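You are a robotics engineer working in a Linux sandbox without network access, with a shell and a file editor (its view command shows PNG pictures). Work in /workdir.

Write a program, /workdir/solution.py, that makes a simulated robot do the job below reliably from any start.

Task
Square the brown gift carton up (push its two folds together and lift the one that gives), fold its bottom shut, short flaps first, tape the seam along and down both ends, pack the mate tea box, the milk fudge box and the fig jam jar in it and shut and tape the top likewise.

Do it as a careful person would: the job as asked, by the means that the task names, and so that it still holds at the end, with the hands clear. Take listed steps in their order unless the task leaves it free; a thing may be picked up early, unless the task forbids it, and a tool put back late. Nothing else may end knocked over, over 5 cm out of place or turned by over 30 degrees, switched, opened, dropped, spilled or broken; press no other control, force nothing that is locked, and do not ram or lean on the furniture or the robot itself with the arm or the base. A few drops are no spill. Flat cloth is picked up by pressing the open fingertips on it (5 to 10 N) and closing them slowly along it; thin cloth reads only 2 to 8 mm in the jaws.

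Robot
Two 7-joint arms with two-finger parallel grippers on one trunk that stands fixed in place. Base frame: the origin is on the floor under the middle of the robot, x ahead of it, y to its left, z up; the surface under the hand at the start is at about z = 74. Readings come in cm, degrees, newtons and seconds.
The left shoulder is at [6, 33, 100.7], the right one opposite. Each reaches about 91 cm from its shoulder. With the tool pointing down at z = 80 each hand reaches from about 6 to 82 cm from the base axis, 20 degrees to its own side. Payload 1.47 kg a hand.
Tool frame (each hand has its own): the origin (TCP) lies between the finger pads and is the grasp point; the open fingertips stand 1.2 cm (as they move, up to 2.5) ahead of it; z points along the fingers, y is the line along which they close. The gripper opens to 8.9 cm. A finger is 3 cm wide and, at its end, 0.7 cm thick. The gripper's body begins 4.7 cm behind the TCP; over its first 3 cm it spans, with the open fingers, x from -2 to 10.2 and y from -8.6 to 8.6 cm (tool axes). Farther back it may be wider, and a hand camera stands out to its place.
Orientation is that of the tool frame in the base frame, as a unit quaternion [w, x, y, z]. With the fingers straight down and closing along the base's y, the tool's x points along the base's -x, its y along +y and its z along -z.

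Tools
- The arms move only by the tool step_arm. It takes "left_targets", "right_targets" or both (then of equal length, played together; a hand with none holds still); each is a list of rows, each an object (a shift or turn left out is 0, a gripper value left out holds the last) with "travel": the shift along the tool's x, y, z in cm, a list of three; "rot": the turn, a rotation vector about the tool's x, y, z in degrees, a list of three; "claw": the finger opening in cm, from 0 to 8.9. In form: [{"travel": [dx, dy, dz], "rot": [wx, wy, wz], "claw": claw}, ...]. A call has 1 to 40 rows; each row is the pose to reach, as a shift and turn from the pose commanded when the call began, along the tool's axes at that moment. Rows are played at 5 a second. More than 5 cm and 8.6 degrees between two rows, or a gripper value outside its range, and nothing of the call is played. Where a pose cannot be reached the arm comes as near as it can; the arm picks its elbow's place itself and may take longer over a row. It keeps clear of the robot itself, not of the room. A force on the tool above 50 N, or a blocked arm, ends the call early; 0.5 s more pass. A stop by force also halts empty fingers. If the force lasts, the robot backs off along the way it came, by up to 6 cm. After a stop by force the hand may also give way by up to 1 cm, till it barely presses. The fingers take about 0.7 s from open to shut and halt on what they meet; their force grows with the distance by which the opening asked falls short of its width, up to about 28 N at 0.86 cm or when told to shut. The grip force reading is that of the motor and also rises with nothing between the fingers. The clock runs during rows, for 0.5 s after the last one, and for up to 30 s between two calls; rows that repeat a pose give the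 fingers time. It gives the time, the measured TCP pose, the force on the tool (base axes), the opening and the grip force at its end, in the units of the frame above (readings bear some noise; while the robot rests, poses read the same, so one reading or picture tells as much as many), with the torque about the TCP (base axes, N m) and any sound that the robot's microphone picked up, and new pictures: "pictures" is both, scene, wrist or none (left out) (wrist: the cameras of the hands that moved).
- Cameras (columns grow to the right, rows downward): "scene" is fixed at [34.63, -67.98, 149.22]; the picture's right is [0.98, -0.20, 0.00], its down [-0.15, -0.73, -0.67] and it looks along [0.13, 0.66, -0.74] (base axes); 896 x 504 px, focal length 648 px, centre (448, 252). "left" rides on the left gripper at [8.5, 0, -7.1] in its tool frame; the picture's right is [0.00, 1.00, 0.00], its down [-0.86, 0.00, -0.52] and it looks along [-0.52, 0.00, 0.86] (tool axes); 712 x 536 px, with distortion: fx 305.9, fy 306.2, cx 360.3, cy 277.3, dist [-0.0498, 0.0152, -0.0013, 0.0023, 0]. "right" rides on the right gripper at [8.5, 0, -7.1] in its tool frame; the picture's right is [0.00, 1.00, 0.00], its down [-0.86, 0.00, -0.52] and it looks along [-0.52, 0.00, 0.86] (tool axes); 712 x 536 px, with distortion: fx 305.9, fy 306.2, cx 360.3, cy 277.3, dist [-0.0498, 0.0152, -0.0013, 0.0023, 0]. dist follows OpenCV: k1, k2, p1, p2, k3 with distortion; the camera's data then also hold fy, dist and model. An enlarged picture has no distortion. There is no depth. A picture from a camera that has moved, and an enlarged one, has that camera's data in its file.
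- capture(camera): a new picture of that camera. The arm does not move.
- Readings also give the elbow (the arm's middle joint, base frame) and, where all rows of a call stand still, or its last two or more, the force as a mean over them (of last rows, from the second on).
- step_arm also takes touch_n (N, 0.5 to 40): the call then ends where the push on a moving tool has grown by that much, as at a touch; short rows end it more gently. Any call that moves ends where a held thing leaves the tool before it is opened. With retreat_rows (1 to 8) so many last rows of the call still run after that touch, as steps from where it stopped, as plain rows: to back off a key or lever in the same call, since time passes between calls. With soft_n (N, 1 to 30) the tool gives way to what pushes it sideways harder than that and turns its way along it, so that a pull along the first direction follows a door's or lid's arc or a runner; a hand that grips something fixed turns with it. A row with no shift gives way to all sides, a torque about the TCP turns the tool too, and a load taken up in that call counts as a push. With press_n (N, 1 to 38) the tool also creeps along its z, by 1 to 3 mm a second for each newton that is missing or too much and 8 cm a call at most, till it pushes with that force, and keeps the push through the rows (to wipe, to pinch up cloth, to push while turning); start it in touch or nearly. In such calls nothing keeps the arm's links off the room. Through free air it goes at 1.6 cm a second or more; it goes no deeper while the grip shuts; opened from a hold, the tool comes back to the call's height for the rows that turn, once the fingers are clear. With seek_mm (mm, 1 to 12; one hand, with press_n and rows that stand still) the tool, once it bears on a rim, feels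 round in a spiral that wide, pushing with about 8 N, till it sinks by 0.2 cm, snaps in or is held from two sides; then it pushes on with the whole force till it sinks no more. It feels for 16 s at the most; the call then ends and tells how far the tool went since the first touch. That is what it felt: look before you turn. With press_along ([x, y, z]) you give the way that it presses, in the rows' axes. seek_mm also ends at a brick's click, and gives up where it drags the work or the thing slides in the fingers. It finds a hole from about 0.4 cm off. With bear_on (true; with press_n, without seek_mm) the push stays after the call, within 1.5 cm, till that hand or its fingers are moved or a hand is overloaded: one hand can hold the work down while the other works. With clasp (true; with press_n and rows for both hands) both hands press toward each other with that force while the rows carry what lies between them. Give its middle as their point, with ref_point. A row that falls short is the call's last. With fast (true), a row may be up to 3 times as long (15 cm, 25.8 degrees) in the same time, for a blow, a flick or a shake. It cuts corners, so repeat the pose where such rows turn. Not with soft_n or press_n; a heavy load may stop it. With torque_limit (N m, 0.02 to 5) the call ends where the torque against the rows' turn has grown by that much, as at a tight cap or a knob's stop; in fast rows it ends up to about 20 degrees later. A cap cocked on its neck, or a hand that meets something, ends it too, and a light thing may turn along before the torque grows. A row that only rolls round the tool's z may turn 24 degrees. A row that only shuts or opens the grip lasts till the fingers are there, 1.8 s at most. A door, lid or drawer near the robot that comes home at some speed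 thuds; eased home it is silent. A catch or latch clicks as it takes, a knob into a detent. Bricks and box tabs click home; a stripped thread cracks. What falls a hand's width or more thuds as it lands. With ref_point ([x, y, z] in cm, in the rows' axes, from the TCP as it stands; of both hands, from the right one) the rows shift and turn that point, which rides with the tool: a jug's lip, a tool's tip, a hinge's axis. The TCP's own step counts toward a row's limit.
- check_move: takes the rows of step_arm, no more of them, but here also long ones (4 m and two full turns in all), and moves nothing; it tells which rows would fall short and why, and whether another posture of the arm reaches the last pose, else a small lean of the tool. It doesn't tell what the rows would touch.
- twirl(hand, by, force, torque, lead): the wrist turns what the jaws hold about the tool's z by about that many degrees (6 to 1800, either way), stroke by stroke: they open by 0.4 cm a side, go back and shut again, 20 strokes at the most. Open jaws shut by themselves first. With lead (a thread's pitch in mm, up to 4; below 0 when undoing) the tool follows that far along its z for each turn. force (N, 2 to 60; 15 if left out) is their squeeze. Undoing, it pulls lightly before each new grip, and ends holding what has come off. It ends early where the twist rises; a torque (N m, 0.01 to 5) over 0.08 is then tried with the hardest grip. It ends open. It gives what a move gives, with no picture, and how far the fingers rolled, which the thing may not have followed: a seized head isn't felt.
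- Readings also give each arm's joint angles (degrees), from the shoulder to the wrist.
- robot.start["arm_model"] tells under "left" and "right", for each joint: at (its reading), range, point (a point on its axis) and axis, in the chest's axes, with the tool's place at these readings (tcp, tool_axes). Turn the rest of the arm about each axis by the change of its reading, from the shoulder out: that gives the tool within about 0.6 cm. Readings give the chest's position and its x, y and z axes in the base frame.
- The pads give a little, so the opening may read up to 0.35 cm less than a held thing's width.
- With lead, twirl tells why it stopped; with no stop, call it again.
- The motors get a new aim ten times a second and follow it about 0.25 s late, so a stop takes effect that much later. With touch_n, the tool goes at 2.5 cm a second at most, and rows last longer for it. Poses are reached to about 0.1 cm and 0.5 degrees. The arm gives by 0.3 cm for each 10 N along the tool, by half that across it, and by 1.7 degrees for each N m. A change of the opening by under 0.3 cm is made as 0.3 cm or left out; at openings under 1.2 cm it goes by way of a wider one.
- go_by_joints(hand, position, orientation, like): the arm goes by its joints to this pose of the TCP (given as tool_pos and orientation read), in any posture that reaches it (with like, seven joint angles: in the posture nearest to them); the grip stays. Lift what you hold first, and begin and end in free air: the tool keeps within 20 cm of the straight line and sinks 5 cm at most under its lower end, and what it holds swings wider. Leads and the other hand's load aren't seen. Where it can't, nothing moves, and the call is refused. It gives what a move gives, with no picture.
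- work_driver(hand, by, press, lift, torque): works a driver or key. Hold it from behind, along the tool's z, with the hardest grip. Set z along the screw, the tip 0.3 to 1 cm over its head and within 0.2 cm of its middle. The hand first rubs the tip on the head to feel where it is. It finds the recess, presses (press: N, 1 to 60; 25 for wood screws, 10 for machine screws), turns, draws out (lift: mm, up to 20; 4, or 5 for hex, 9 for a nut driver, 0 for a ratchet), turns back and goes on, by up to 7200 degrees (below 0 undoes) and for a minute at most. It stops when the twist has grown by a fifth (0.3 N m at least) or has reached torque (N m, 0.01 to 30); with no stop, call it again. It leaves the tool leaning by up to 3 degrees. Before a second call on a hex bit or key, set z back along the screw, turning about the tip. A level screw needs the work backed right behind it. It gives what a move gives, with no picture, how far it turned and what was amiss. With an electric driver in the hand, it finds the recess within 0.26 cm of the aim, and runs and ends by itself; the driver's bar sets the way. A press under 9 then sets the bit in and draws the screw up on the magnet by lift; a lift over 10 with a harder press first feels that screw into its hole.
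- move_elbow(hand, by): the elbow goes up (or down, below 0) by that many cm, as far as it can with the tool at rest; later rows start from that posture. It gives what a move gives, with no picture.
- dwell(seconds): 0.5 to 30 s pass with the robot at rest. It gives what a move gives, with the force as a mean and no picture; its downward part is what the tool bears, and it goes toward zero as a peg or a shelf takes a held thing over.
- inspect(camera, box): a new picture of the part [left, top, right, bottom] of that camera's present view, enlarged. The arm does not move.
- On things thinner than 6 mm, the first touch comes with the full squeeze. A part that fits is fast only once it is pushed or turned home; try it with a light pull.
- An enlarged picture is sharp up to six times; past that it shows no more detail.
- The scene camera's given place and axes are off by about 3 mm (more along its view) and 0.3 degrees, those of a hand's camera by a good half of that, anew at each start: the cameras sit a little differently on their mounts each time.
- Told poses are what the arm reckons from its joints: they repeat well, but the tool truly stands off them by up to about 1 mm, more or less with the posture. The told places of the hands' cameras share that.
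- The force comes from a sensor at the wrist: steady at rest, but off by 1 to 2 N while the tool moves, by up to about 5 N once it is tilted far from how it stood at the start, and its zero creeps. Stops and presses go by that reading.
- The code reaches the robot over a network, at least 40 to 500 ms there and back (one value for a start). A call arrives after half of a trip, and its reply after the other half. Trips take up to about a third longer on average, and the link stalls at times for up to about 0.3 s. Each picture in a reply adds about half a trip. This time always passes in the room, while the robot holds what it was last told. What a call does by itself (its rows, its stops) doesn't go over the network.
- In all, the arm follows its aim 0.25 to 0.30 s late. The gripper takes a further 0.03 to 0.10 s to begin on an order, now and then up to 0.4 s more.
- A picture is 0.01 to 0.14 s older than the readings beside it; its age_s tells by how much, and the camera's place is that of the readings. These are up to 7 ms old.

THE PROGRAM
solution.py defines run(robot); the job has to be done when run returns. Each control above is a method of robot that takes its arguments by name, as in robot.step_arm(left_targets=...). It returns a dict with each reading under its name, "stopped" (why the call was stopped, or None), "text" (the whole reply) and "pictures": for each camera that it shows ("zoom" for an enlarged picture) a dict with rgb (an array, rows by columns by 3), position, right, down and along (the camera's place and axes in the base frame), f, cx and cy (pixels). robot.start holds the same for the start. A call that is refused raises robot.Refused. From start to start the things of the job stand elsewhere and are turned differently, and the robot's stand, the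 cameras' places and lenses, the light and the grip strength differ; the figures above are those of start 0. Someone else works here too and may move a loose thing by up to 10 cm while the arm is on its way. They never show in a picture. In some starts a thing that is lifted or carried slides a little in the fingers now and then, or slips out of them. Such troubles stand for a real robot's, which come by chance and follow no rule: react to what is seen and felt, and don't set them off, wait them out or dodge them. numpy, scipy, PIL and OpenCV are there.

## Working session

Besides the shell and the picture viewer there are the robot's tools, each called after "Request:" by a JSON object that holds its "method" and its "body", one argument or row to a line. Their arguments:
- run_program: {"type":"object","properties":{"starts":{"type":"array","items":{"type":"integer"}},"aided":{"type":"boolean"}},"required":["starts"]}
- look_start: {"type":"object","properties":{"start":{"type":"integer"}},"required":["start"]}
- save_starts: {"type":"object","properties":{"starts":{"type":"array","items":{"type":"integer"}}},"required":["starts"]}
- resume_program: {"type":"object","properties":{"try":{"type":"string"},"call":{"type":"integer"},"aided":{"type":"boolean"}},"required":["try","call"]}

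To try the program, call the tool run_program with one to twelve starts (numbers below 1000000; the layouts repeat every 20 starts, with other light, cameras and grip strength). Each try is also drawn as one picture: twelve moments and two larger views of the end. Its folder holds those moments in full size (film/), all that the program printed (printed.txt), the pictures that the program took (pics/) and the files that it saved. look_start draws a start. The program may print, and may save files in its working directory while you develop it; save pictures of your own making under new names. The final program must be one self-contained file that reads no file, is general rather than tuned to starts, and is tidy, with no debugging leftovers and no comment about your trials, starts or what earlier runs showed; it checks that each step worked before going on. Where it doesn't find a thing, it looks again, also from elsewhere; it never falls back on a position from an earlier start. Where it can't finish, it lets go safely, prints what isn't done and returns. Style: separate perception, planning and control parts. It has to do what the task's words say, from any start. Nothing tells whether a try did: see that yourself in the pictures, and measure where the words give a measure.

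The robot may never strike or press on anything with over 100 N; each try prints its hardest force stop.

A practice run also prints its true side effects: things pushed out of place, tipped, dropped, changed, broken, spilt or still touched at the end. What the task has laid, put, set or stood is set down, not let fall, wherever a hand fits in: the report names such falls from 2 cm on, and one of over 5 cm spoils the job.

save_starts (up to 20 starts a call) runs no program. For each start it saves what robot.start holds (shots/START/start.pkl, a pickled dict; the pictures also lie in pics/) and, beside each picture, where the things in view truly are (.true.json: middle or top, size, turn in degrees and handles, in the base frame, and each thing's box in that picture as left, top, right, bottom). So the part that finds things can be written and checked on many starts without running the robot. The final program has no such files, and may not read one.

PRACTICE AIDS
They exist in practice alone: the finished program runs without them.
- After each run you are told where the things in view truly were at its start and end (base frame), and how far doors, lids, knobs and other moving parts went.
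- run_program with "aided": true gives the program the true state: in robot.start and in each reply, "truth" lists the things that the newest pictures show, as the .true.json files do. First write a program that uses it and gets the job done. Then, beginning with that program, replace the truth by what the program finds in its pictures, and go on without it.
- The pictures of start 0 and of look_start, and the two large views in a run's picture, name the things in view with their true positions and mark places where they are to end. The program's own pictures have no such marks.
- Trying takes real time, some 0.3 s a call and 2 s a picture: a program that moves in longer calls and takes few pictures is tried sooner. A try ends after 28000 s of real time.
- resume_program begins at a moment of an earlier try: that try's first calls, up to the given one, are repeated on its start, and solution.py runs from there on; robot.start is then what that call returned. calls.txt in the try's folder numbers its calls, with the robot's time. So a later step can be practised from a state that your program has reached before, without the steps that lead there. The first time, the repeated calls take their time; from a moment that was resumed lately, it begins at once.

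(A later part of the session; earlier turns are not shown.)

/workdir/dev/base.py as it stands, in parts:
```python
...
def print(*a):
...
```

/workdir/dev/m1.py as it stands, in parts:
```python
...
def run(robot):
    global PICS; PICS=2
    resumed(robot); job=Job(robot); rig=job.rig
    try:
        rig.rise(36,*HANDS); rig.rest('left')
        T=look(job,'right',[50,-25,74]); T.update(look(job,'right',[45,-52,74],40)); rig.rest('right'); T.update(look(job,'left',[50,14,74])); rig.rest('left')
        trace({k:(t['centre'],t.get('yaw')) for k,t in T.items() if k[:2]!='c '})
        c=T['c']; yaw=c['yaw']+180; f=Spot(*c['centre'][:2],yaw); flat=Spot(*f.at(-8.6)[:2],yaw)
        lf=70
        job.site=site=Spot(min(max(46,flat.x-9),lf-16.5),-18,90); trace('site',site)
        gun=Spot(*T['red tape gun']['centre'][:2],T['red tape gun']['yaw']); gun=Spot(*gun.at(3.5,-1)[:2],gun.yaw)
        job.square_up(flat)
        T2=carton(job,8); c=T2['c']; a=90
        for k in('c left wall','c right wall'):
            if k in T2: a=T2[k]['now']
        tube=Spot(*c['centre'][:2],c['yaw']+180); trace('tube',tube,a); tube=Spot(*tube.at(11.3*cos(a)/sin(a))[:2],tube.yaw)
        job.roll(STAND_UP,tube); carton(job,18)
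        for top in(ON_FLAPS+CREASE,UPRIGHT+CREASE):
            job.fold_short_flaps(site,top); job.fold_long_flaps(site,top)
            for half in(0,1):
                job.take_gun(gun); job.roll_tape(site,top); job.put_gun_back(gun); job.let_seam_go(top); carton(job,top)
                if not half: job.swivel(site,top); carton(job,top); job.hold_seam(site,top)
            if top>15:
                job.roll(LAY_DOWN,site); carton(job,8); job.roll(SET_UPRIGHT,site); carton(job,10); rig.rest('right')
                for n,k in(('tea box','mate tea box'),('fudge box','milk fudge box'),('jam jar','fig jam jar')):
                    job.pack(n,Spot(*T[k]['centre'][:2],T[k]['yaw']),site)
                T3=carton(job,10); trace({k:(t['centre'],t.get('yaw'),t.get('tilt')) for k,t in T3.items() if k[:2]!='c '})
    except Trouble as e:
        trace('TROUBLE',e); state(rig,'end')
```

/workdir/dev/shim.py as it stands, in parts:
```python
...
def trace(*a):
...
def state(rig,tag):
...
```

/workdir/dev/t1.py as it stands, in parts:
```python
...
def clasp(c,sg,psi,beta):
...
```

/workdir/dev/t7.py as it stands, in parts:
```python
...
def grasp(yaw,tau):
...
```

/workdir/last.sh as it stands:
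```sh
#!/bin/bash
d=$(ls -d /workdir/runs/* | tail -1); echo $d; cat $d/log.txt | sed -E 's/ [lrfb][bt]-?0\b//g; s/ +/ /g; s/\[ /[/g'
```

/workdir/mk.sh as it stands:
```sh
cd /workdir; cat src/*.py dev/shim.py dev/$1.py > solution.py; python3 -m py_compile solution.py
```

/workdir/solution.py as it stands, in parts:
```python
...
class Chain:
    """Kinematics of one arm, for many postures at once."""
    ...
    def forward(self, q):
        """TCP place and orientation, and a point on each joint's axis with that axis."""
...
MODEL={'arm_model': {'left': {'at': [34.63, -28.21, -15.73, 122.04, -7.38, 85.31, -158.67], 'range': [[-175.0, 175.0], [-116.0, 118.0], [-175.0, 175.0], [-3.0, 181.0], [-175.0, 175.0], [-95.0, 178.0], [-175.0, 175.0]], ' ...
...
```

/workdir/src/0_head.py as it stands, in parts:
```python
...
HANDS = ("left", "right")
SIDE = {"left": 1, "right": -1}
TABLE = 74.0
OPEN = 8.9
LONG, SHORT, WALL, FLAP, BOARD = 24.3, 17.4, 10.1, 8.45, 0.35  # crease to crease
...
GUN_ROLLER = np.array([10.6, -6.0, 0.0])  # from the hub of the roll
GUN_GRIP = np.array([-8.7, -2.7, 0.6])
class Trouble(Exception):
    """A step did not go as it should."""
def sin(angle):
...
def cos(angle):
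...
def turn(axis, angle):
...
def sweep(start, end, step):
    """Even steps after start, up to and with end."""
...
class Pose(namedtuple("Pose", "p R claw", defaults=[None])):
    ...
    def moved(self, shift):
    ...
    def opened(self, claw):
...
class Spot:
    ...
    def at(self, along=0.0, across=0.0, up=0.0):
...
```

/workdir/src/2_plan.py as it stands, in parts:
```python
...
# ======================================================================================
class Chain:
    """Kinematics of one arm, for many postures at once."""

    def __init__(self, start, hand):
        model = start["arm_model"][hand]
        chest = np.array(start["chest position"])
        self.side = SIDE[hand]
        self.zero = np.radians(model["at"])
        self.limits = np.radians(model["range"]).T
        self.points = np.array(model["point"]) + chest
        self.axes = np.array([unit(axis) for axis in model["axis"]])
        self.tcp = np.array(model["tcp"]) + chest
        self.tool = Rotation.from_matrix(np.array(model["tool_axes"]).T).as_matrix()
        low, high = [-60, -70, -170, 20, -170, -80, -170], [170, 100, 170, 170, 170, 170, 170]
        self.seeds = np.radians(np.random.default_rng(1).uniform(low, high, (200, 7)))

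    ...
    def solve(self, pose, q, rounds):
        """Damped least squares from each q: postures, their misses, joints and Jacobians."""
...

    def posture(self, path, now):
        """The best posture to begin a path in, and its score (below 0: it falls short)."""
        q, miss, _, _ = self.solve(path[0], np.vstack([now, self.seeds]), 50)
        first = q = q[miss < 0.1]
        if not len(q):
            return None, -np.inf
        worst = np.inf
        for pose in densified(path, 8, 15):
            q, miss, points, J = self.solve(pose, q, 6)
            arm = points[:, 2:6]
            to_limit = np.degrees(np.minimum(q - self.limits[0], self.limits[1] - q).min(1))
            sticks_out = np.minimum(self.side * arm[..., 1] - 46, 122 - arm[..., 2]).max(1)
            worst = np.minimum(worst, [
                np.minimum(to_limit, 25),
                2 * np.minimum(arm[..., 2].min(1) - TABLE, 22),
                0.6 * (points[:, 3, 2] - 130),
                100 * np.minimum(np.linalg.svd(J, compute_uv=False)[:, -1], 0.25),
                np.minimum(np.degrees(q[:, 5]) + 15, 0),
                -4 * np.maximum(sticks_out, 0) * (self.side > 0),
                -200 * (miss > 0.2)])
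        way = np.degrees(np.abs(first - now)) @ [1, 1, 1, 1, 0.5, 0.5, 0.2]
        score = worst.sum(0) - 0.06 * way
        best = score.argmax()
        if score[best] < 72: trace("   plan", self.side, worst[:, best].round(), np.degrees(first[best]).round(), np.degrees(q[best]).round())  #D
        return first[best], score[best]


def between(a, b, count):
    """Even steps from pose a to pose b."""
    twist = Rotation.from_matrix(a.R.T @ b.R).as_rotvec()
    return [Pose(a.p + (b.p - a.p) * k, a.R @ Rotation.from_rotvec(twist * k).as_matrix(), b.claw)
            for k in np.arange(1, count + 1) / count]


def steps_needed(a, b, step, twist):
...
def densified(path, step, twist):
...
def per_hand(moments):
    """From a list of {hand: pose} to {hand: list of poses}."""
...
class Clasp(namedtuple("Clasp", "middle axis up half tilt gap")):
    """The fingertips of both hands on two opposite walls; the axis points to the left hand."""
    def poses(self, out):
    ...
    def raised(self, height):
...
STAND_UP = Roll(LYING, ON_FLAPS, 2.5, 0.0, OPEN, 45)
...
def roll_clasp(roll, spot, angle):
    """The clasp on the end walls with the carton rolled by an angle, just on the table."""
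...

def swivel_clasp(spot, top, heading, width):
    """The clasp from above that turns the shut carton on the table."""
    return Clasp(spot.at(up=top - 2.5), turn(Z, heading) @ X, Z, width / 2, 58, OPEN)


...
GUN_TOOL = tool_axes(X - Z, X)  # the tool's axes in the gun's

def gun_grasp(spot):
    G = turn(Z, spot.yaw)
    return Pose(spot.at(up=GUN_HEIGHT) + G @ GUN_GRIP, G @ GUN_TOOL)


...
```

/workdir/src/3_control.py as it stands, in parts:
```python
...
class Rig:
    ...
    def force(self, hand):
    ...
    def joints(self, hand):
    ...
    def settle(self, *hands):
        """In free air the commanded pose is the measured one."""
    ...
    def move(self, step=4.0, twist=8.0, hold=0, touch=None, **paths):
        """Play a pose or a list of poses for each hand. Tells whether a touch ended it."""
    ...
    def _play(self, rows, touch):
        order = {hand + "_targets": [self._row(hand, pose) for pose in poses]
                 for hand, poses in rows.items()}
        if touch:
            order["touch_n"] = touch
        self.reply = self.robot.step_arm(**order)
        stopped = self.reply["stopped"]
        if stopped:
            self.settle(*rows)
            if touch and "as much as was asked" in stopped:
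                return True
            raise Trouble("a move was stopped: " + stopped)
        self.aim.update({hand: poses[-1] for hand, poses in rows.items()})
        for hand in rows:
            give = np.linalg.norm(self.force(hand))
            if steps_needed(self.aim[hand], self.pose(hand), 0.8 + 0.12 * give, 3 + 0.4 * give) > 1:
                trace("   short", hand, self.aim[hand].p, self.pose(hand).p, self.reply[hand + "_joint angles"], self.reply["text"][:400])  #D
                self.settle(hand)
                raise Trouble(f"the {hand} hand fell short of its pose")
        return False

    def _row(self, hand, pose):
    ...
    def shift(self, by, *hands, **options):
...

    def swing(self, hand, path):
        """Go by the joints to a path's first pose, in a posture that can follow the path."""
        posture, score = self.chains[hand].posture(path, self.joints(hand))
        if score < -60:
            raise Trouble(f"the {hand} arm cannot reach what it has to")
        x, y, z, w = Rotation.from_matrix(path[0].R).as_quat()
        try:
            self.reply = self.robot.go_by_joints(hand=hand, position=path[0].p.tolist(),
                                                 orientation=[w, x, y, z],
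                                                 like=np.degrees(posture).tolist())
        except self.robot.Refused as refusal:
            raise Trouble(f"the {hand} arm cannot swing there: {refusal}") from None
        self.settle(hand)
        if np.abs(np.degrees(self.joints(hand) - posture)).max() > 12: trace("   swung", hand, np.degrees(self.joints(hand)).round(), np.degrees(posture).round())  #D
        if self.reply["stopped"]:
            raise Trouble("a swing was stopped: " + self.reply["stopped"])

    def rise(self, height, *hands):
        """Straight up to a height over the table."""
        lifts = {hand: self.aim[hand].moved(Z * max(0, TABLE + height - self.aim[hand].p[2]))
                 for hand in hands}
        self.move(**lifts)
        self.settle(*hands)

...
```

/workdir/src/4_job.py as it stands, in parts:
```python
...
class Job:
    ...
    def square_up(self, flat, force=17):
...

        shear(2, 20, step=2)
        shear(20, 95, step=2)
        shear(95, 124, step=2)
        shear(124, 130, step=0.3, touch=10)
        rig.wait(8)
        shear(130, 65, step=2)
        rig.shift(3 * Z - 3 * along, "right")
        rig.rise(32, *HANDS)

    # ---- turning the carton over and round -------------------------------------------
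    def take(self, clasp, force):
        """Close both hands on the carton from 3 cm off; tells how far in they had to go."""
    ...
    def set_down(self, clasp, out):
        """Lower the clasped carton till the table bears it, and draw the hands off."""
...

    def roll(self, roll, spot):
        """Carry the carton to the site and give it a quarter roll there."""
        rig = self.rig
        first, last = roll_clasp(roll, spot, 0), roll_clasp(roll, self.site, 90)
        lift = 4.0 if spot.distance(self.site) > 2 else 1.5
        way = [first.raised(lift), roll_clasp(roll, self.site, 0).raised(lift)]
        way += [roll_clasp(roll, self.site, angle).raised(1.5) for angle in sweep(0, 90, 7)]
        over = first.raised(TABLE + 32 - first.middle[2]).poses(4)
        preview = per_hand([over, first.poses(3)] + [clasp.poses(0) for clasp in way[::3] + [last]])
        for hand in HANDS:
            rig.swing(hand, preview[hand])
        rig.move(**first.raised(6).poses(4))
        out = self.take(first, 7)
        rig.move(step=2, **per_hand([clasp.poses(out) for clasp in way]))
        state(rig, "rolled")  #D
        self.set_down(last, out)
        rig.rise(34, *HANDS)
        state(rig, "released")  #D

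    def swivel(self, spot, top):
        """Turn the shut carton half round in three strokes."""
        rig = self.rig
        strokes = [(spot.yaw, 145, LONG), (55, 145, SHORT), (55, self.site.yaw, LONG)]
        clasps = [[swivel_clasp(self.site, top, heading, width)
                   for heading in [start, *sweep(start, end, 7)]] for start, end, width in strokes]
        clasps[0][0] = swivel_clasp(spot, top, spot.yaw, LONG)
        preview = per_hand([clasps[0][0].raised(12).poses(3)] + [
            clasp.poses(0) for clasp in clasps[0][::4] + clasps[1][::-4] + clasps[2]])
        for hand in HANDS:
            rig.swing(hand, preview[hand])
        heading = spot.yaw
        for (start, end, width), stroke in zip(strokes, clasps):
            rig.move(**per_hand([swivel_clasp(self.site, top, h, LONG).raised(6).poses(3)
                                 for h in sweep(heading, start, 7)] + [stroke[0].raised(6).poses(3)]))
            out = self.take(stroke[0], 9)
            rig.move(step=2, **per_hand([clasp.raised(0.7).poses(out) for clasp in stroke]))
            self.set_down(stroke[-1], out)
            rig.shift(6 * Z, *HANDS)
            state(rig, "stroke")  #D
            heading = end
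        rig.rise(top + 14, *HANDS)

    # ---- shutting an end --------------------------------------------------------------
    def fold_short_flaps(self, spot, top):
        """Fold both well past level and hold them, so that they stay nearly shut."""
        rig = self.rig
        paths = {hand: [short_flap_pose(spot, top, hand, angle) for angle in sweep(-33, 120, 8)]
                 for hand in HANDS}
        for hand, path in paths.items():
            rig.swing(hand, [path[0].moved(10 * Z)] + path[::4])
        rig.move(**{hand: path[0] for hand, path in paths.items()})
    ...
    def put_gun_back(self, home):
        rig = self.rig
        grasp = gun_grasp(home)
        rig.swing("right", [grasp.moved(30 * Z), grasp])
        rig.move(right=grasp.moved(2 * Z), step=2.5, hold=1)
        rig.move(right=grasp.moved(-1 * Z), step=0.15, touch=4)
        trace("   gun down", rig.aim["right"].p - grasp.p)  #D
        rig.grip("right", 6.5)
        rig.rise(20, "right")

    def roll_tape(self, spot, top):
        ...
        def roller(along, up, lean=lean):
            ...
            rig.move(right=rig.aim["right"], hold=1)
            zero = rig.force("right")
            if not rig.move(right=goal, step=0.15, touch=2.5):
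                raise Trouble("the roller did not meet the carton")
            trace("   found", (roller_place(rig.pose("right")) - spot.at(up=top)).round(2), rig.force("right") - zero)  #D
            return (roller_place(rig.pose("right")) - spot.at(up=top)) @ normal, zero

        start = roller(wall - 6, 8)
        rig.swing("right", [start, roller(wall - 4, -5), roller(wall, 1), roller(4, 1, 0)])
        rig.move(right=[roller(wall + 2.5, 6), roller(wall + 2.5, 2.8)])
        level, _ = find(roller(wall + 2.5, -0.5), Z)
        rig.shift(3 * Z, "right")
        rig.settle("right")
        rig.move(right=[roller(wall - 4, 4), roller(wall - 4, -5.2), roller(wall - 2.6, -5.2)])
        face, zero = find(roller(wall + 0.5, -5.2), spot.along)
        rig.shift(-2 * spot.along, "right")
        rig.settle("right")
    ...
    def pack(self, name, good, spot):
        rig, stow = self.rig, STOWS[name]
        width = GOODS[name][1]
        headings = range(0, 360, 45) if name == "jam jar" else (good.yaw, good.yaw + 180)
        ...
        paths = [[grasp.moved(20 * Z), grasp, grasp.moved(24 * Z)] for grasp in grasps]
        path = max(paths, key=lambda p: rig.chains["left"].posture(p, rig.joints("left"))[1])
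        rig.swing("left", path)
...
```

```bash
cd /workdir && ./last.sh | cut -c1-260
```

```text
/workdir/runs/028_start0
{'c': ([47.9, -6.2, 74.2], -110.0), 'mate tea box': ([42.2, 16.9, 76.0], -154.0), 'milk fudge box': ([54.4, 27.5, 75.5], 64.0), 'fig jam jar': ([41.1, 29.4, 77.0], -80.0), 'red tape gun': ([47.9, -48.6, 76.9], 10.0)}
site (46.00 -18.00 90.0)
 plan 1 [22. 44. -13. 25. 0. -0. 0.] [90. 58. -100. 91. 57. 98. 153.] [65. 47. -81. 99. 79. 110. 136.]
 plan -1 [25. 44. -7. 25. 0. -0. 0.] [65. -57. -47. 135. -38. 91. -126.] [100. -27. -76. 137. -33. 55. -113.]
 squeezed -1.00 18.1
shear 20 t47 L F[6.7 19.1 0.3] g0.00 R F[-6.6 -17.1 3.6] g0.00 RW20 BW160 LW20 | [48.0, -6.3, 74.2] y-110.0 t0
shear 95 t52 L F[0.7 -0.2 -0.3] g0.00 R F[-0.2 -0.8 2.7] g0.00 RW97 BW83 LW97 | [43.8, -17.6, 74.2] y-110.0 t0
shear 124 t56 L F[0.7 0. -0.3] g0.00 R F[-0.3 -0.3 0.3] g0.00 RW126 BW54 LW126 | [43.9, -17.5, 74.2] y-110.0 t0
shear 130 t60 L F[0.7 -0.1 0.1] g0.00 R F[0.5 -0.4 0.5] g0.00 RW132 BW48 LW132 | [44.0, -17.3, 74.2] y-110.0 t0
shear 65 t74 L F[0.7 0. 0. ] g0.00 R F[0. -0.1 0. ] g0.00 RW87 BW93 LW87 | [44.0, -17.3, 74.2] y-110.0 t0
 carton RW87 BW93 LW87 | [44.0, -17.3, 74.2] y-110.0 t0 {'name': 'brown gift carton inside', 'top': [39.8, -15.8, 82.8], 'size': [22.8, 15.8], 'yaw': -110.0}
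tube (44.00 -17.30 70.0) 86.6
 plan 1 [14. 44. -18. 25. 0. -0. 0.] [87. 82. -110. 127. 140. 130. -145.] [73. 70. -77. 107. 117. 126. -85.]
 plan -1 [3. 44. -10. 25. 0. -0. 0.] [17. -72. -47. 167. 20. 38. -125.] [115. -50. -127. 103. 14. 87. -78.]
 squeezed -0.41 8.3
rolled t106 L F[1.1 7.8 -0.1] g8.91 R F[1. -8.7 -0.9] g8.97 RW89 BW91 LW89 | [37.5, -17.9, 89.0] y-90.0 t91
 set down [array([0.25, 0.65, 0.25]), array([0.06, -0.55, 0.17])] [0.8 1.7 -0.6] [0.6 -2.6 -0.3]
released t114 L F[0.9 -0.2 -0.1] g8.87 R F[0.5 -0.8 0. ] g8.87 RW89 BW91 LW89 | [37.4, -17.9, 87.6] y-90.0 t90
 carton RW89 BW91 LW89 | [37.4, -17.9, 87.6] y-90.0 t90 {'name': 'brown gift carton inside', 'top': [46.1, -17.9, 92.1], 'size': [22.8, 15.8], 'yaw': -90.0}
 swung right [104. 1. -137. 110. 46. 104. -125.] [118. 1. -150. 110. 46. 103. -125.]
shorts t134 L F[0.8 0.1 3.4] g0.00 R F[0.3 -0.3 3.4] g0.00 RW89 BW91 LW89 lb115 rb118 bt1 | [37.5, -17.8, 87.6] y-90.0 t90
shorts rest t143 L F[0.3 0.2 -0.3] g0.00 R F[0.3 -0.4 -0.8] g0.00 RW89 BW91 LW89 lb68 rb70 ft1 | [37.4, -17.8, 87.6] y-90.0 t90
long t152 L F[0.4 0.1 -0.3] g0.00 R F[-0.6 -0.6 2.5] g8.87 RW89 BW91 LW89 lb94 rb94 ft1 | [37.4, -17.8, 87.6] y-90.0 t90
long t158 L F[0.6 -0.8 7.6] g0.00 R F[-0.6 -1.1 2.4] g8.87 RW89 BW91 LW89 lb93 rb93 fb39 ft-2 bt2 | [37.8, -17.8, 87.6] y-91.0 t90
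long t164 L F[1.5 0.2 3.6] g0.00 R F[-0.1 -0.3 -0.3] g8.87 RW89 BW91 LW89 lb90 rb90 fb90 ft2 | [37.4, -17.8, 87.6] y-90.0 t90
long t173 L F[0.9 0. 4.4] g0.00 R F[0. -0.5 -0.4] g8.87 RW88 BW92 LW88 lb90 rb90 fb90 ft1 bt1 | [37.6, -17.8, 87.6] y-90.0 t90
long t184 L F[1.9 -0.5 3.6] g0.00 R F[-2.5 -1.4 6.5] g0.00 RW88 BW92 LW88 lb90 rb90 fb90 bb90 bt1 | [37.7, -17.8, 87.6] y-89.0 t90
held t190 L F[-1. 3.8 11. ] g0.00 R F[0. -0.6 -0.1] g0.00 RW88 BW92 LW88 lb90 rb90 fb90 bb90 ft-1 bt3 | [37.9, -17.8, 87.6] y-89.0 t90
 plan -1 [25. 44. -4. 24. 0. -0. 0.] [78. 45. -123. 154. 91. 69. -109.] [89. 46. -145. 141. 71. 75. -90.]
 swung right [80. -12. -88. 126. 26. 85. -134.] [78. 45. -123. 154. 91. 69. -109.]
TROUBLE a swing was stopped: stopped (right hand): the force on the tool passed its limit at 70 N (the readings are from after the stop); the commanded pose is now the measured one
end t192 L F[-1. 1.6 3.1] g0.00 R F[-0.1 -2.5 4.1] g0.00 RW88 BW92 LW88 lb90 rb90 fb90 bb89 ft-1 bt3 | [37.9, -17.8, 87.6] y-89.0 t90
```

```bash
cd /workdir && ls runs/028_start0 runs/028_start0/film | head -40; tail -4 runs/028_start0/calls.txt | cut -c1-400; cat > /tmp/a.py <<'E'
import os; os.chdir('/tmp')
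exec(open('/workdir/solution.py').read())
K=Chain(MODEL,'right'); p,R,P,A=K.forward(np.radians([[80,-12,-88,126,26,85,-134.],[78,45,-123,154,91,69,-109]])); print(p,R[:,:,2],R[:,:,0],P[:,3])
E
python3 /tmp/a.py; ls runs/028_start0/pics | tail -5; python3 mont.py - 2 1 - film/1[1-9] film/end
```

```text
runs/028_start0:
calls.txt
film
film.png
log.txt
pics
printed.txt
solution.py

runs/028_start0/film:
00_0s.png
01_19s.png
02_45s.png
03_52s.png
04_74s.png
05_95s.png
06_114s.png
07_134s.png
08_152s.png
09_164s.png
10_184s.png
11_192s.png
109 189.9 s capture
110 192.1 s go_by_joints
111 192.1 s capture
112 192.2 s capture
[[ 40.13 -25.85  95.61]
 [ 43.09 -51.02  93.29]] [[-0.36  0.65 -0.67]
 [ 0.69  0.12 -0.71]] [[-0.33  0.58  0.74]
 [ 0.7   0.13  0.7 ]] [[ 10.15 -39.73 129.4 ]
 [ 14.2  -15.62 123.45]]
130_right.png
132_scene.json
132_scene.png
133_right.json
133_right.png
(640, 400) 1
```

View /workdir/runs/028_start0/film.png

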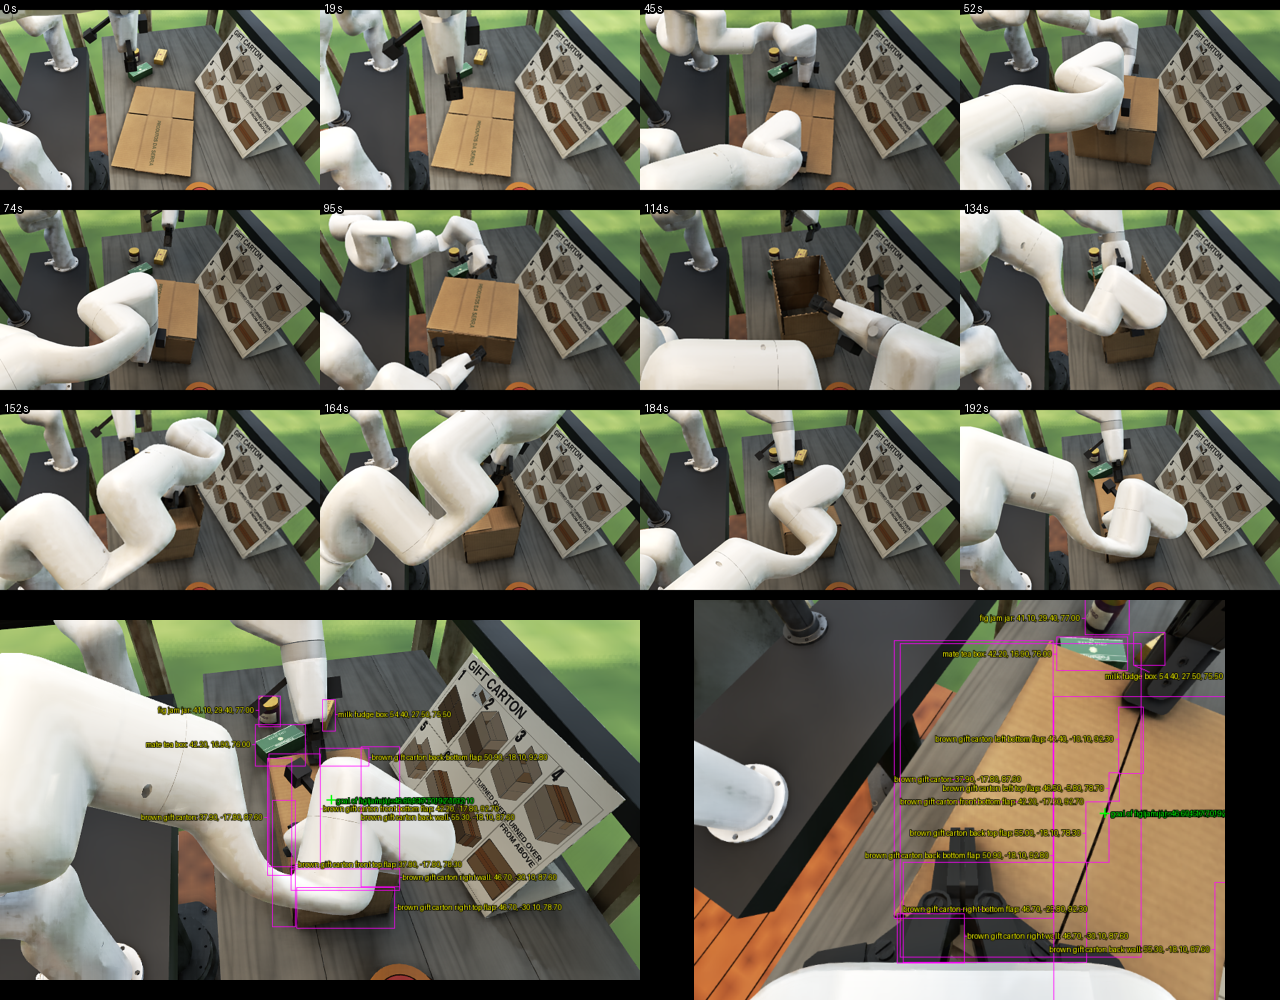

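```bash
cd /workdir && python3 - <<'E'
s=open('src/2_plan.py').read()
s=s.replace('''    def posture(self, path, now):
''','''    def aloft(self, pose, height):
        """The pose raised to a height, with the wrist at an easy distance from the shoulder."""
        pose = pose.moved(Z * max(0, TABLE + height - pose.p[2]))
        out = (pose.p - 24.7 * pose.R[:, 2] - self.points[1]) * [1, 1, 0]
        reach = np.linalg.norm(out)
        return pose.moved(out * (np.clip(reach, 27, 45) / reach - 1))

    def stray(self, now, goals, outline):
        """How far an outline on the tool leaves the box round its two ends on each joint move."""
        clouds = []
        for k in np.linspace(0, 1, 9):
            p, R, _, _ = self.forward(now + k * (goals - now))
            clouds.append(p[:, None] + outline @ R.transpose(0, 2, 1))
        low, high = np.min(clouds, 2), np.max(clouds, 2)
        under = np.minimum(low[0], low[-1]) - low.min(0)
        beyond = high.max(0) - np.maximum(high[0], high[-1])
        return under @ [0, 0.4, 1] + beyond @ [0.4, 0.4, 0]

    def posture(self, path, now, outline=HAND_OUTLINE):
''')
s=s.replace("score = worst.sum(0) - 0.06 * way","stray = self.stray(now, first, outline)\n        score = worst.sum(0) - 0.04 * way - 3 * np.maximum(stray - 3, 0)")
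s=s.replace('''if score[best] < 72: trace("   plan", self.side, worst[:, best].round(),''','''if score[best] < 66 or stray[best] > 6: trace("   plan", self.side, worst[:, best].round(), stray[best].round(),''')
s=s.replace('''class Chain:''','''HAND_OUTLINE = np.array([[0, 0, 2.5], [0, 8.6, -6.7], [0, -8.6, -6.7], [11, 0, -8], [0, 0, -28]])


class Chain:''')
s=s.replace('''

def gun_grasp(spot):''','''
GUN_OUTLINE = np.vstack([HAND_OUTLINE,
                         ([GUN_ROLLER, [0, 5.3, 0], [-19, -2.7, 0]] - GUN_GRIP) @ GUN_TOOL])


def gun_grasp(spot):''')
open('src/2_plan.py','w').write(s)
s=open('src/3_control.py').read()
a=s.index('    def swing('); b=s.index('    def rise(')
s=s[:a]+'''    def swing(self, hand, path, with_gun=False):
        """Go to a path's first pose in a posture that can follow the path, high over the table."""
        chain = self.chains[hand]
        height, outline = (45, GUN_OUTLINE) if with_gun else (39, HAND_OUTLINE)
        self.move(**{hand: chain.aloft(self.aim[hand], height)})
        entry = chain.aloft(path[0], height)
        posture, score = chain.posture([entry] + path, self.joints(hand), outline)
        if score < -60:
            raise Trouble(f"the {hand} arm cannot reach what it has to")
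        x, y, z, w = Rotation.from_matrix(entry.R).as_quat()
        try:
            self.reply = self.robot.go_by_joints(hand=hand, position=entry.p.tolist(),
                                                 orientation=[w, x, y, z],
                                                 like=np.degrees(posture).tolist())
        except self.robot.Refused as refusal:
            raise Trouble(f"the {hand} arm cannot swing there: {refusal}") from None
        self.settle(hand)
        if np.abs(np.degrees(self.joints(hand) - posture)).max() > 15: trace("   swung", hand, np.degrees(self.joints(hand)).round(), np.degrees(posture).round())  #D
        if self.reply["stopped"]:
            raise Trouble("a swing was stopped: " + self.reply["stopped"])
        self.move(**{hand: path[0]})

'''+s[b:]
open('src/3_control.py','w').write(s)
s=open('src/4_job.py').read()
s=s.replace('''        over = first.raised(TABLE + 32 - first.middle[2]).poses(4)
''','''        over = first.raised(14).poses(4)
''').replace('''        rig.move(**first.raised(6).poses(4))
''','')
s=s.replace('''rig.swing("right", [grasp.moved(30 * Z), grasp])''','''rig.swing("right", [grasp.moved(20 * Z), grasp], with_gun=True)''')
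s=s.replace('''roller(4, 1, 0)])''','''roller(4, 1, 0)], True)''')
s=s.replace("        rig.rise(34, *HANDS)\n","        rig.rise(28, *HANDS)\n").replace("        rig.rise(32, *HANDS)\n","        rig.rise(26, *HANDS)\n").replace("rig.rise(top + 14,","rig.rise(top + 10,")
open('src/4_job.py','w').write(s)
s=open('dev/m1.py').read()
s=s.replace("rig.rise(36,*HANDS); ","")
open('dev/m1.py','w').write(s)
E
sh mk.sh m1
```

```text
(no output)
```

Request:
{"method": "run_program", "body": {
  "starts": [0],
  "aided": true
}}

```text
start 0: the program ran to its end; ended at 116 s after 73 calls; force stops 0; side effects: none; picture: runs/029_start0/film.png
truly, at the start (base frame, cm): brown gift carton middle [47.9, -6.2, 74.2], turned -110.0 degrees; mate tea box middle [42.2, 16.9, 76.0], turned -154.0 degrees; brown gift carton inside top [43.7, -4.7, 82.8], turned -110.0 degrees; milk fudge box middle [54.4, 27.5, 75.5], turned 64.0 degrees; fig jam jar middle [41.1, 29.4, 77.0], turned -80.0 degrees; brown gift carton back bottom flap middle [33.4, -19.1, 75.2], turned to 0.0 degrees (shut 90.0, open 0.0); brown gift carton back wall middle [42.2, -22.2, 75.2], turned to 178.0 degrees (shut 90.0, open 0.0); brown gift carton right bottom flap middle [32.6, -22.5, 74.5], turned to -0.0 degrees (shut 90.0, open 0.0); brown gift carton front bottom flap middle [39.1, -3.1, 74.2], turned to 0.0 degrees (shut 90.0, open 0.0); brown gift carton right wall middle [41.0, -25.6, 74.5], turned to 2.0 degrees (shut 90.0, open 0.0); brown gift carton left bottom flap middle [40.7, 0.1, 74.9], turned to 0.0 degrees (shut 90.0, open 0.0); brown gift carton left wall middle [49.1, -2.9, 74.9], turned to 2.0 degrees (shut 90.0, open 0.0); brown gift carton back top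 flap middle [51.0, -25.4, 75.2], turned to 0.0 degrees (shut 90.0, open 0.0); brown gift carton right top flap middle [49.5, -28.6, 74.5], turned to -0.0 degrees (shut 90.0, open 0.0); brown gift carton front top flap middle [56.8, -9.4, 74.2], turned to 0.0 degrees (shut 90.0, open 0.0); brown gift carton left top flap middle [57.6, -6.0, 74.9], turned to 0.0 degrees (shut 90.0, open 0.0)
truly, at the end (base frame, cm): brown gift carton middle [44.0, -17.4, 74.2], turned -110.0 degrees; mate tea box middle [42.2, 16.9, 76.0], turned -154.0 degrees; brown gift carton inside top [39.8, -15.9, 82.8], turned -110.0 degrees; milk fudge box middle [54.4, 27.5, 75.5], turned 64.0 degrees; fig jam jar middle [41.1, 29.4, 77.0], turned -80.0 degrees; brown gift carton left wall middle [48.0, -6.4, 82.9], turned to 86.8 degrees (shut 90.0, open 0.0); brown gift carton right wall middle [39.7, -29.3, 82.8], turned to 86.8 degrees (shut 90.0, open 0.0); brown gift carton left top flap middle [56.4, -9.4, 82.9], turned to -0.0 degrees (shut 90.0, open 0.0); brown gift carton left bottom flap middle [39.5, -3.3, 82.9], turned to -0.0 degrees (shut 90.0, open 0.0); brown gift carton back wall middle [43.7, -18.3, 91.5], turned to 93.2 degrees (shut 90.0, open 0.0); brown gift carton right top flap middle [48.2, -32.3, 82.8], turned to -0.0 degrees (shut 90.0, open 0.0); brown gift carton right bottom flap middle [31.3, -26.2, 82.8], turned to -0.0 degrees (shut 90.0, open 0.0); brown gift carton back top flap middle [52.5, -21.4, 91.5], turned to 0.0 degrees (shut 90.0, open 0.0); brown gift carton back bottom flap middle [34.9, -15.1, 91.5], turned to -0.0 degrees (shut 90.0, open 0.0); red tape gun middle [47.9, -48.6, 76.9], turned 10.0 degrees; brown gift carton front top flap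 middle [52.8, -20.6, 74.2], turned to 0.0 degrees (shut 90.0, open 0.0)
truly, parts that move: brown gift carton back bottom flap turns from 90 (shut) to 0 (open) degrees: 0 at the start, 0 to 0 on the way, -0 at the end; brown gift carton back wall turns from 90 (shut) to 0 (open) degrees: 178 at the start, 48 to 178 on the way, 93.2 at the end; brown gift carton right bottom flap turns from 90 (shut) to 0 (open) degrees: -0 at the start, -0 to -0 on the way, -0 at the end; brown gift carton front bottom flap turns from 90 (shut) to 0 (open) degrees: 0 at the start, 0 to 0 on the way, 0 at the end; brown gift carton right wall turns from 90 (shut) to 0 (open) degrees: 2 at the start, 2 to 132 on the way, 86.8 at the end; brown gift carton left bottom flap turns from 90 (shut) to 0 (open) degrees: 0 at the start, 0 to 0 on the way, -0 at the end; brown gift carton left wall turns from 90 (shut) to 0 (open) degrees: 2 at the start, 2 to 132 on the way, 86.8 at the end; brown gift carton back top flap turns from 90 (shut) to 0 (open) degrees: 0 at the start, 0 to 0 on the way, 0 at the end
```

```bash
cd /workdir && ./last.sh | cut -c1-220 | grep -v "^shear\|^long\|^shorts"
```

```text
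/workdir/runs/029_start0
{'c': ([47.9, -6.2, 74.2], -110.0), 'mate tea box': ([42.2, 16.9, 76.0], -154.0), 'milk fudge box': ([54.4, 27.5, 75.5], 64.0), 'fig jam jar': ([41.1, 29.4, 77.0], -80.0), 'red tape gun': ([47.9, -48.6, 76.9], 10.0)}
site (46.00 -18.00 90.0)
 plan 1 [24. 44. -18. 25. 0. -0. 0.] 1.0 [-90. -64. 54. 89. 60. 122. 144.] [-115. -64. 85. 99. 94. 126. 135.]
 plan -1 [4. 44. -1. 24. 0. -0. 0.] 2.0 [162. 31. -171. 118. 5. 92. -170.] [165. 8. -144. 139. 6. 47. -144.]
 squeezed -0.98 17.5
 carton RW87 BW93 LW87 | [44.0, -17.4, 74.2] y-110.0 t0 {'name': 'brown gift carton inside', 'top': [39.8, -15.9, 82.8], 'size': [22.8, 15.8], 'yaw': -110.0}
tube (44.00 -17.40 70.0) 86.8
 plan 1 [20. 44. -13. 25. -8. -31. 0.] 9.0 [113. -46. -74. 123. 20. 28. -123.] [155. -48. -125. 109. 39. 52. -72.]
 plan -1 [0. 36. -22. 23. 0. -0. 0.] 0.0 [31. 92. -138. 151. 141. 174. -133.] [27. 107. -109. 97. 121. 177. -115.]
 swung right [123. 42. -172. 146. 72. 91. -157.] [31. 92. -138. 151. 141. 174. -133.]
 short left [50.42 -1. 84.95] [50.71 -0.16 95.42] [124.2, -60.6, -92.9, 133.6, 13.7, 11.5, -137.8] time: 116.3
left_tool_pos: [50.71, -0.16, 95.42]
left_orientation: [-0.169, -0.317, 0.77, -0.528]
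left_contact_force: [0.2, 0.2, -0.2]
left_moment: [-0.03, 0.0, -0.03]
left_finger_gap: 8.87
left_finger_force: 0.0
left_joint angles: [124.2, -60.6, -92.9, 133.6, 13.7, 11.5, -137.8]
left_elbow: [24.69, 51.3, 114.8]
right_tool_pos: [38.44, -33.67, 97.94]
right_orientation: [0.022, 0.564, 0.615, 0.551]
TROUBLE the left hand fell short of its pose
end t116 L F[0.2 0.2 -0.2] g8.87 R F[0.2 -0.6 -0.3] g8.87 RW87 BW93 LW87 | [44.0, -17.4, 74.2] y-110.0 t0
```

```bash
cd /workdir && python3 - <<'E'
s=open('src/2_plan.py').read()
a=s.index('    def stray('); b=s.index('def between(')
s=s[:a]+'''    def dip(self, now, goals, outline):
        """How far an outline on the tool sinks toward the things on each joint move."""
        lows = []
        for k in np.linspace(0, 1, 9):
            p, R, _, _ = self.forward(now + k * (goals - now))
            cloud = p[:, None] + outline @ R.transpose(0, 2, 1)
            off_table = (cloud[..., 0] > 70) | (np.abs(cloud[..., 1]) > 55)
            lows.append((cloud[..., 2] - 6 * off_table).min(1))
        return np.maximum(np.min([lows[0], lows[-1]], 0).clip(None, TABLE + 31) - np.min(lows, 0), 0)

    def postures(self, path, now, outline=HAND_OUTLINE):
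        """Unlike postures to begin a path in, each with its score, the best first."""
        q, miss, _, _ = self.solve(path[0], np.vstack([now, self.seeds]), 50)
        first = q = q[miss < 0.1]
        if not len(q):
            return []
        worst = np.inf
        for pose in densified(path, 8, 15):
            q, miss, points, J = self.solve(pose, q, 6)
            arm = points[:, 2:6]
            to_limit = np.degrees(np.minimum(q - self.limits[0], self.limits[1] - q).min(1))
            sticks_out = np.minimum(arm[..., 1] - 46, 122 - arm[..., 2]).max(1)
            worst = np.minimum(worst, [
                1.5 * np.minimum(to_limit - 30, 0),
                2 * np.minimum(arm[..., 2].min(1) - TABLE - 20, 0),
                0.4 * (points[:, 3, 2] - 130),
                100 * np.minimum(np.linalg.svd(J, compute_uv=False)[:, -1] - 0.25, 0),
                np.minimum(np.degrees(q[:, 5]) + 15, 0),
                -4 * np.maximum(sticks_out, 0),
                -0.06 * np.degrees(np.abs(q[:, [0, 2, 4]] - [1, 0, 0]).sum(1)),
                -300 * (miss > 0.2)])
        way = np.degrees(np.abs(first - now)) @ [1, 1, 1, 1, 0.5, 0.5, 0.2]
        dip = self.dip(now, first, outline)
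        scores = worst.sum(0) - 0.02 * way - 6 * dip
        chosen = []
        for index in np.argsort(-scores):
            if scores[index] > -250 and all(np.abs(first[index] - other).max() > 0.5 for _, other in chosen):
                chosen.append((scores[index], first[index]))
                if len(chosen) == 1: self.note = "%s dip%.0f %s %s" % (worst[:, index].round(), dip[index], np.degrees(first[index]).round(), np.degrees(q[index]).round())  #D
        return chosen


'''+s[b:]
s=s.replace("        self.side = SIDE[hand]\n","")
s=s.replace('''def swivel_clasp(spot, top, heading, width):
    """The clasp from above that turns the shut carton on the table."""
    return Clasp(spot.at(up=top - 2.5), turn(Z, heading) @ X, Z, width / 2, 58, OPEN)''','''def top_clasp(spot, top, heading, width):
    """The clasp from above that carries the carton or turns it on the table."""
    return Clasp(spot.at(up=top - 2.5), turn(Z, heading) @ X, Z, width / 2, 58, 7.0)''')
open('src/2_plan.py','w').write(s)
s=open('src/3_control.py').read()
a=s.index('        posture, score = chain'); b=s.index('    def rise(')
s=s[:a]+'''        x, y, z, w = Rotation.from_matrix(entry.R).as_quat()
        tried = []
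        for _ in range(4):
            options = [q for _, q in chain.postures([entry] + path, self.joints(hand), outline)
                       if all(np.abs(q - other).max() > 0.4 for other in tried)]
            if not options:
                break
            tried.append(options[0])
            trace("   plan", hand[0], chain.note)  #D
            try:
                self.reply = self.robot.go_by_joints(
                    hand=hand, position=entry.p.tolist(), orientation=[w, x, y, z],
                    like=np.degrees(options[0]).tolist())
            except self.robot.Refused:
                trace("   refused")  #D
                continue
            self.settle(hand)
            if np.abs(np.degrees(self.joints(hand) - options[0])).max() > 15: trace("   swung", hand, np.degrees(self.joints(hand)).round(), np.degrees(options[0]).round())  #D
            if self.reply["stopped"]:
                raise Trouble("a swing was stopped: " + self.reply["stopped"])
            if self.can_follow(hand, path):
                self.move(**{hand: path[0]})
                return
        raise Trouble(f"the {hand} arm cannot reach what it has to")

    def can_follow(self, hand, path):
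        rows = [self._row(hand, pose.opened(None)) for pose in path]
        reply = self.robot.check_move(**{hand + "_targets": rows})
        trace("   check", {k: v for k, v in reply.items() if k[:4] not in ("left", "righ", "ches", "time")})  #D
        return True

'''+s[b:]
s=s.replace('''        for hand in rows:
            give = np.linalg.norm(self.force(hand))
            if steps_needed(self.aim[hand], self.pose(hand), 0.8 + 0.12 * give, 3 + 0.4 * give) > 1:
                trace("   short", hand, self.aim[hand].p, self.pose(hand).p, self.reply[hand + "_joint angles"], self.reply["text"][:400])  #D
                self.settle(hand)
                raise Trouble(f"the {hand} hand fell short of its pose")
''','''        for hand in rows:
            give = np.linalg.norm(self.force(hand))
            if steps_needed(self.aim[hand], self.pose(hand), 0.8 + 0.12 * give, 3 + 0.4 * give) > 1:
                trace("   short", hand, self.aim[hand].p, self.pose(hand).p, [self.reply[h + "_joint angles"] for h in rows], [l for l in self.reply["text"].split("\\n") if l.split(":")[0] not in self.reply])  #D
                self.settle(*rows)
                raise Trouble("a hand fell short of its pose")
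''')
open('src/3_control.py','w').write(s)
s=open('src/4_job.py').read()
a=s.index('    def roll(self'); b=s.index('    # ---- shutting')
s=s[:a]+'''    def approach(self, clasps):
        """Bring both hands over the first of some clasps, in postures that suit them all."""
        preview = per_hand([clasps[0].raised(14).poses(4), clasps[0].poses(3)]
                           + [clasp.poses(0) for clasp in clasps[::3] + clasps[-1:]]
                           + [clasps[-1].poses(2.5), clasps[-1].raised(12).poses(2.5)])
        for hand in HANDS:
            self.rig.swing(hand, preview[hand])

    def carry(self, spot, top):
        """Bring the carton to the site."""
        first, last = (top_clasp(place, top, place.yaw, LONG) for place in (spot, self.site))
        self.approach([first, last])
        out = self.take(first, 8)
        self.rig.move(step=1.5, twist=4, **per_hand([c.raised(1.0).poses(out) for c in (first, last)]))
        self.set_down(last, out)
        self.rig.rise(top + 8, *HANDS)
        state(self.rig, "carried")  #D

    def roll(self, roll, spot):
        """Give the carton a quarter roll, and set it down at the site."""
        first = roll_clasp(roll, spot, 0)
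        way = [roll_clasp(roll, self.site, angle) for angle in sweep(0, 90, 7)]
        self.approach([first] + way)
        out = self.take(first, 7)
        self.rig.move(step=2, **per_hand([clasp.raised(1.5).poses(out) for clasp in [first] + way]))
        state(self.rig, "rolled")  #D
        self.set_down(way[-1], out)
        self.rig.shift(12 * Z, *HANDS)
        self.rig.move(**{hand: self.rig.aim[hand].moved(10 * Z + 3 * side * spot.along)
                         for hand, side in SIDE.items()})
        state(self.rig, "released")  #D

    def swivel(self, spot, top):
        """Turn the shut carton half round in three strokes."""
        rig = self.rig

        def arc(start, end, width):
            return [top_clasp(self.site, top, h, width) for h in sweep(start, end, 7)]

        strokes = [[top_clasp(spot, top, spot.yaw, LONG)] + arc(spot.yaw, 145, LONG),
                   [top_clasp(self.site, top, 55, SHORT)] + arc(55, 145, SHORT),
                   [top_clasp(self.site, top, 55, LONG)] + arc(55, self.site.yaw, LONG)]
        self.approach(strokes[0] + strokes[1][::-1] + strokes[2])
        for stroke in strokes:
            if stroke is not strokes[0]:
                rig.move(**per_hand([clasp.raised(6).poses(3) for clasp in arc(145, 55, LONG) + stroke[:1]]))
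            out = self.take(stroke[0], 9)
            rig.move(step=2, **per_hand([clasp.raised(0.7).poses(out) for clasp in stroke]))
            self.set_down(stroke[-1], out)
            rig.shift(6 * Z, *HANDS)
            state(rig, "stroke")  #D

'''+s[b:]
s=s.replace('''key=lambda p: rig.chains["left"].posture(p, rig.joints("left"))[1])''','''key=lambda p: max(
            [score for score, _ in rig.chains["left"].postures(p, rig.joints("left"))], default=-999))''')
open('src/4_job.py','w').write(s)
s=open('dev/m1.py').read()
s=s.replace("tube.at(11.3*cos(a)/sin(a))[:2],tube.yaw)","tube.at(-15*cos(a)/sin(a))[:2],tube.yaw); job.carry(tube,17.4*sin(a)+.35)").replace("job.roll(STAND_UP,tube)","job.roll(STAND_UP,site)")
open('dev/m1.py','w').write(s)
E
sh mk.sh m1
```

```text
(no output)
```

Request:
{"method": "run_program", "body": {
  "starts": [0],
  "aided": true
}}

```text
start 0: the program ran to its end; ended at 347 s after 237 calls; force stops 0; side effects: none; picture: runs/030_start0/film.png
truly, at the start (base frame, cm): brown gift carton middle [47.9, -6.2, 74.2], turned -110.0 degrees; mate tea box middle [42.2, 16.9, 76.0], turned -154.0 degrees; brown gift carton inside top [43.7, -4.7, 82.8], turned -110.0 degrees; milk fudge box middle [54.4, 27.5, 75.5], turned 64.0 degrees; fig jam jar middle [41.1, 29.4, 77.0], turned -80.0 degrees; brown gift carton back bottom flap middle [33.4, -19.1, 75.2], turned to 0.0 degrees (shut 90.0, open 0.0); brown gift carton back wall middle [42.2, -22.2, 75.2], turned to 178.0 degrees (shut 90.0, open 0.0); brown gift carton right bottom flap middle [32.6, -22.5, 74.5], turned to -0.0 degrees (shut 90.0, open 0.0); brown gift carton front bottom flap middle [39.1, -3.1, 74.2], turned to 0.0 degrees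 (shut 90.0, open 0.0); brown gift carton right wall middle [41.0, -25.6, 74.5], turned to 2.0 degrees (shut 90.0, open 0.0); brown gift carton left bottom flap middle [40.7, 0.1, 74.9], turned to 0.0 degrees (shut 90.0, open 0.0); brown gift carton left wall middle [49.1, -2.9, 74.9], turned to 2.0 degrees (shut 90.0, open 0.0); brown gift carton back top flap middle [51.0, -25.4, 75.2], turned to 0.0 degrees (shut 90.0, open 0.0); brown gift carton right top flap middle [49.5, -28.6, 74.5], turned to -0.0 degrees (shut 90.0, open 0.0); brown gift carton front top flap middle [56.8, -9.4, 74.2], turned to 0.0 degrees (shut 90.0, open 0.0); brown gift carton left top flap middle [57.6, -6.0, 74.9], turned to 0.0 degrees (shut 90.0, open 0.0)
truly, at the end (base frame, cm): brown gift carton middle [38.3, -0.7, 87.6], turned -92.0 degrees; mate tea box middle [42.2, 16.9, 76.0], turned -154.0 degrees; brown gift carton inside top [46.9, -1.0, 92.1], turned -92.0 degrees; milk fudge box middle [54.4, 27.5, 75.5], turned 64.0 degrees; fig jam jar middle [41.1, 29.4, 77.0], turned -80.0 degrees; brown gift carton right bottom flap middle [46.6, -8.9, 92.3], turned to 89.7 degrees (shut 90.0, open 0.0); brown gift carton front bottom flap middle [42.6, -0.9, 92.8], turned to 89.0 degrees (shut 90.0, open 0.0); brown gift carton back bottom flap middle [51.3, -1.2, 92.8], turned to 89.0 degrees (shut 90.0, open 0.0); brown gift carton right wall middle [46.5, -13.2, 87.6], turned to 90.0 degrees (shut 90.0, open 0.0); brown gift carton left bottom flap middle [47.3, 6.8, 92.3], turned to 89.7 degrees (shut 90.0, open 0.0); red tape gun middle [48.1, -48.7, 76.9], turned 10.0 degrees; brown gift carton back wall middle [55.6, -1.4, 87.6], turned to 90.0 degrees (shut 90.0,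 open 0.0); brown gift carton left wall middle [47.4, 11.1, 87.6], turned to 90.0 degrees (shut 90.0, open 0.0); brown gift carton right top flap middle [46.5, -13.2, 78.7], turned to 0.0 degrees (shut 90.0, open 0.0); brown gift carton front top flap middle [38.3, -0.7, 78.3], turned to 0.3 degrees (shut 90.0, open 0.0); brown gift carton back top flap middle [55.5, -1.4, 78.3], turned to 1.0 degrees (shut 90.0, open 0.0)
truly, parts that move: brown gift carton back bottom flap turns from 90 (shut) to 0 (open) degrees: 0 at the start, -0.3 to 90.3 on the way, 89 at the end; brown gift carton back wall turns from 90 (shut) to 0 (open) degrees: 178 at the start, 47.8 to 178 on the way, 90 at the end; brown gift carton right bottom flap turns from 90 (shut) to 0 (open) degrees: -0 at the start, -0 to 117 on the way, 89.7 at the end; brown gift carton front bottom flap turns from 90 (shut) to 0 (open) degrees: 0 at the start, 0 to 90.3 on the way, 89 at the end; brown gift carton right wall turns from 90 (shut) to 0 (open) degrees: 2 at the start, 2 to 132.2 on the way, 90 at the end; brown gift carton left bottom flap turns from 90 (shut) to 0 (open) degrees: 0 at the start, 0 to 117.1 on the way, 89.7 at the end; brown gift carton left wall turns from 90 (shut) to 0 (open) degrees: 2 at the start, 2 to 132.2 on the way, 90 at the end; brown gift carton back top flap turns from 90 (shut) to 0 (open) degrees: 0 at the start, 0 to 3 on the way, 1 at the end
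```

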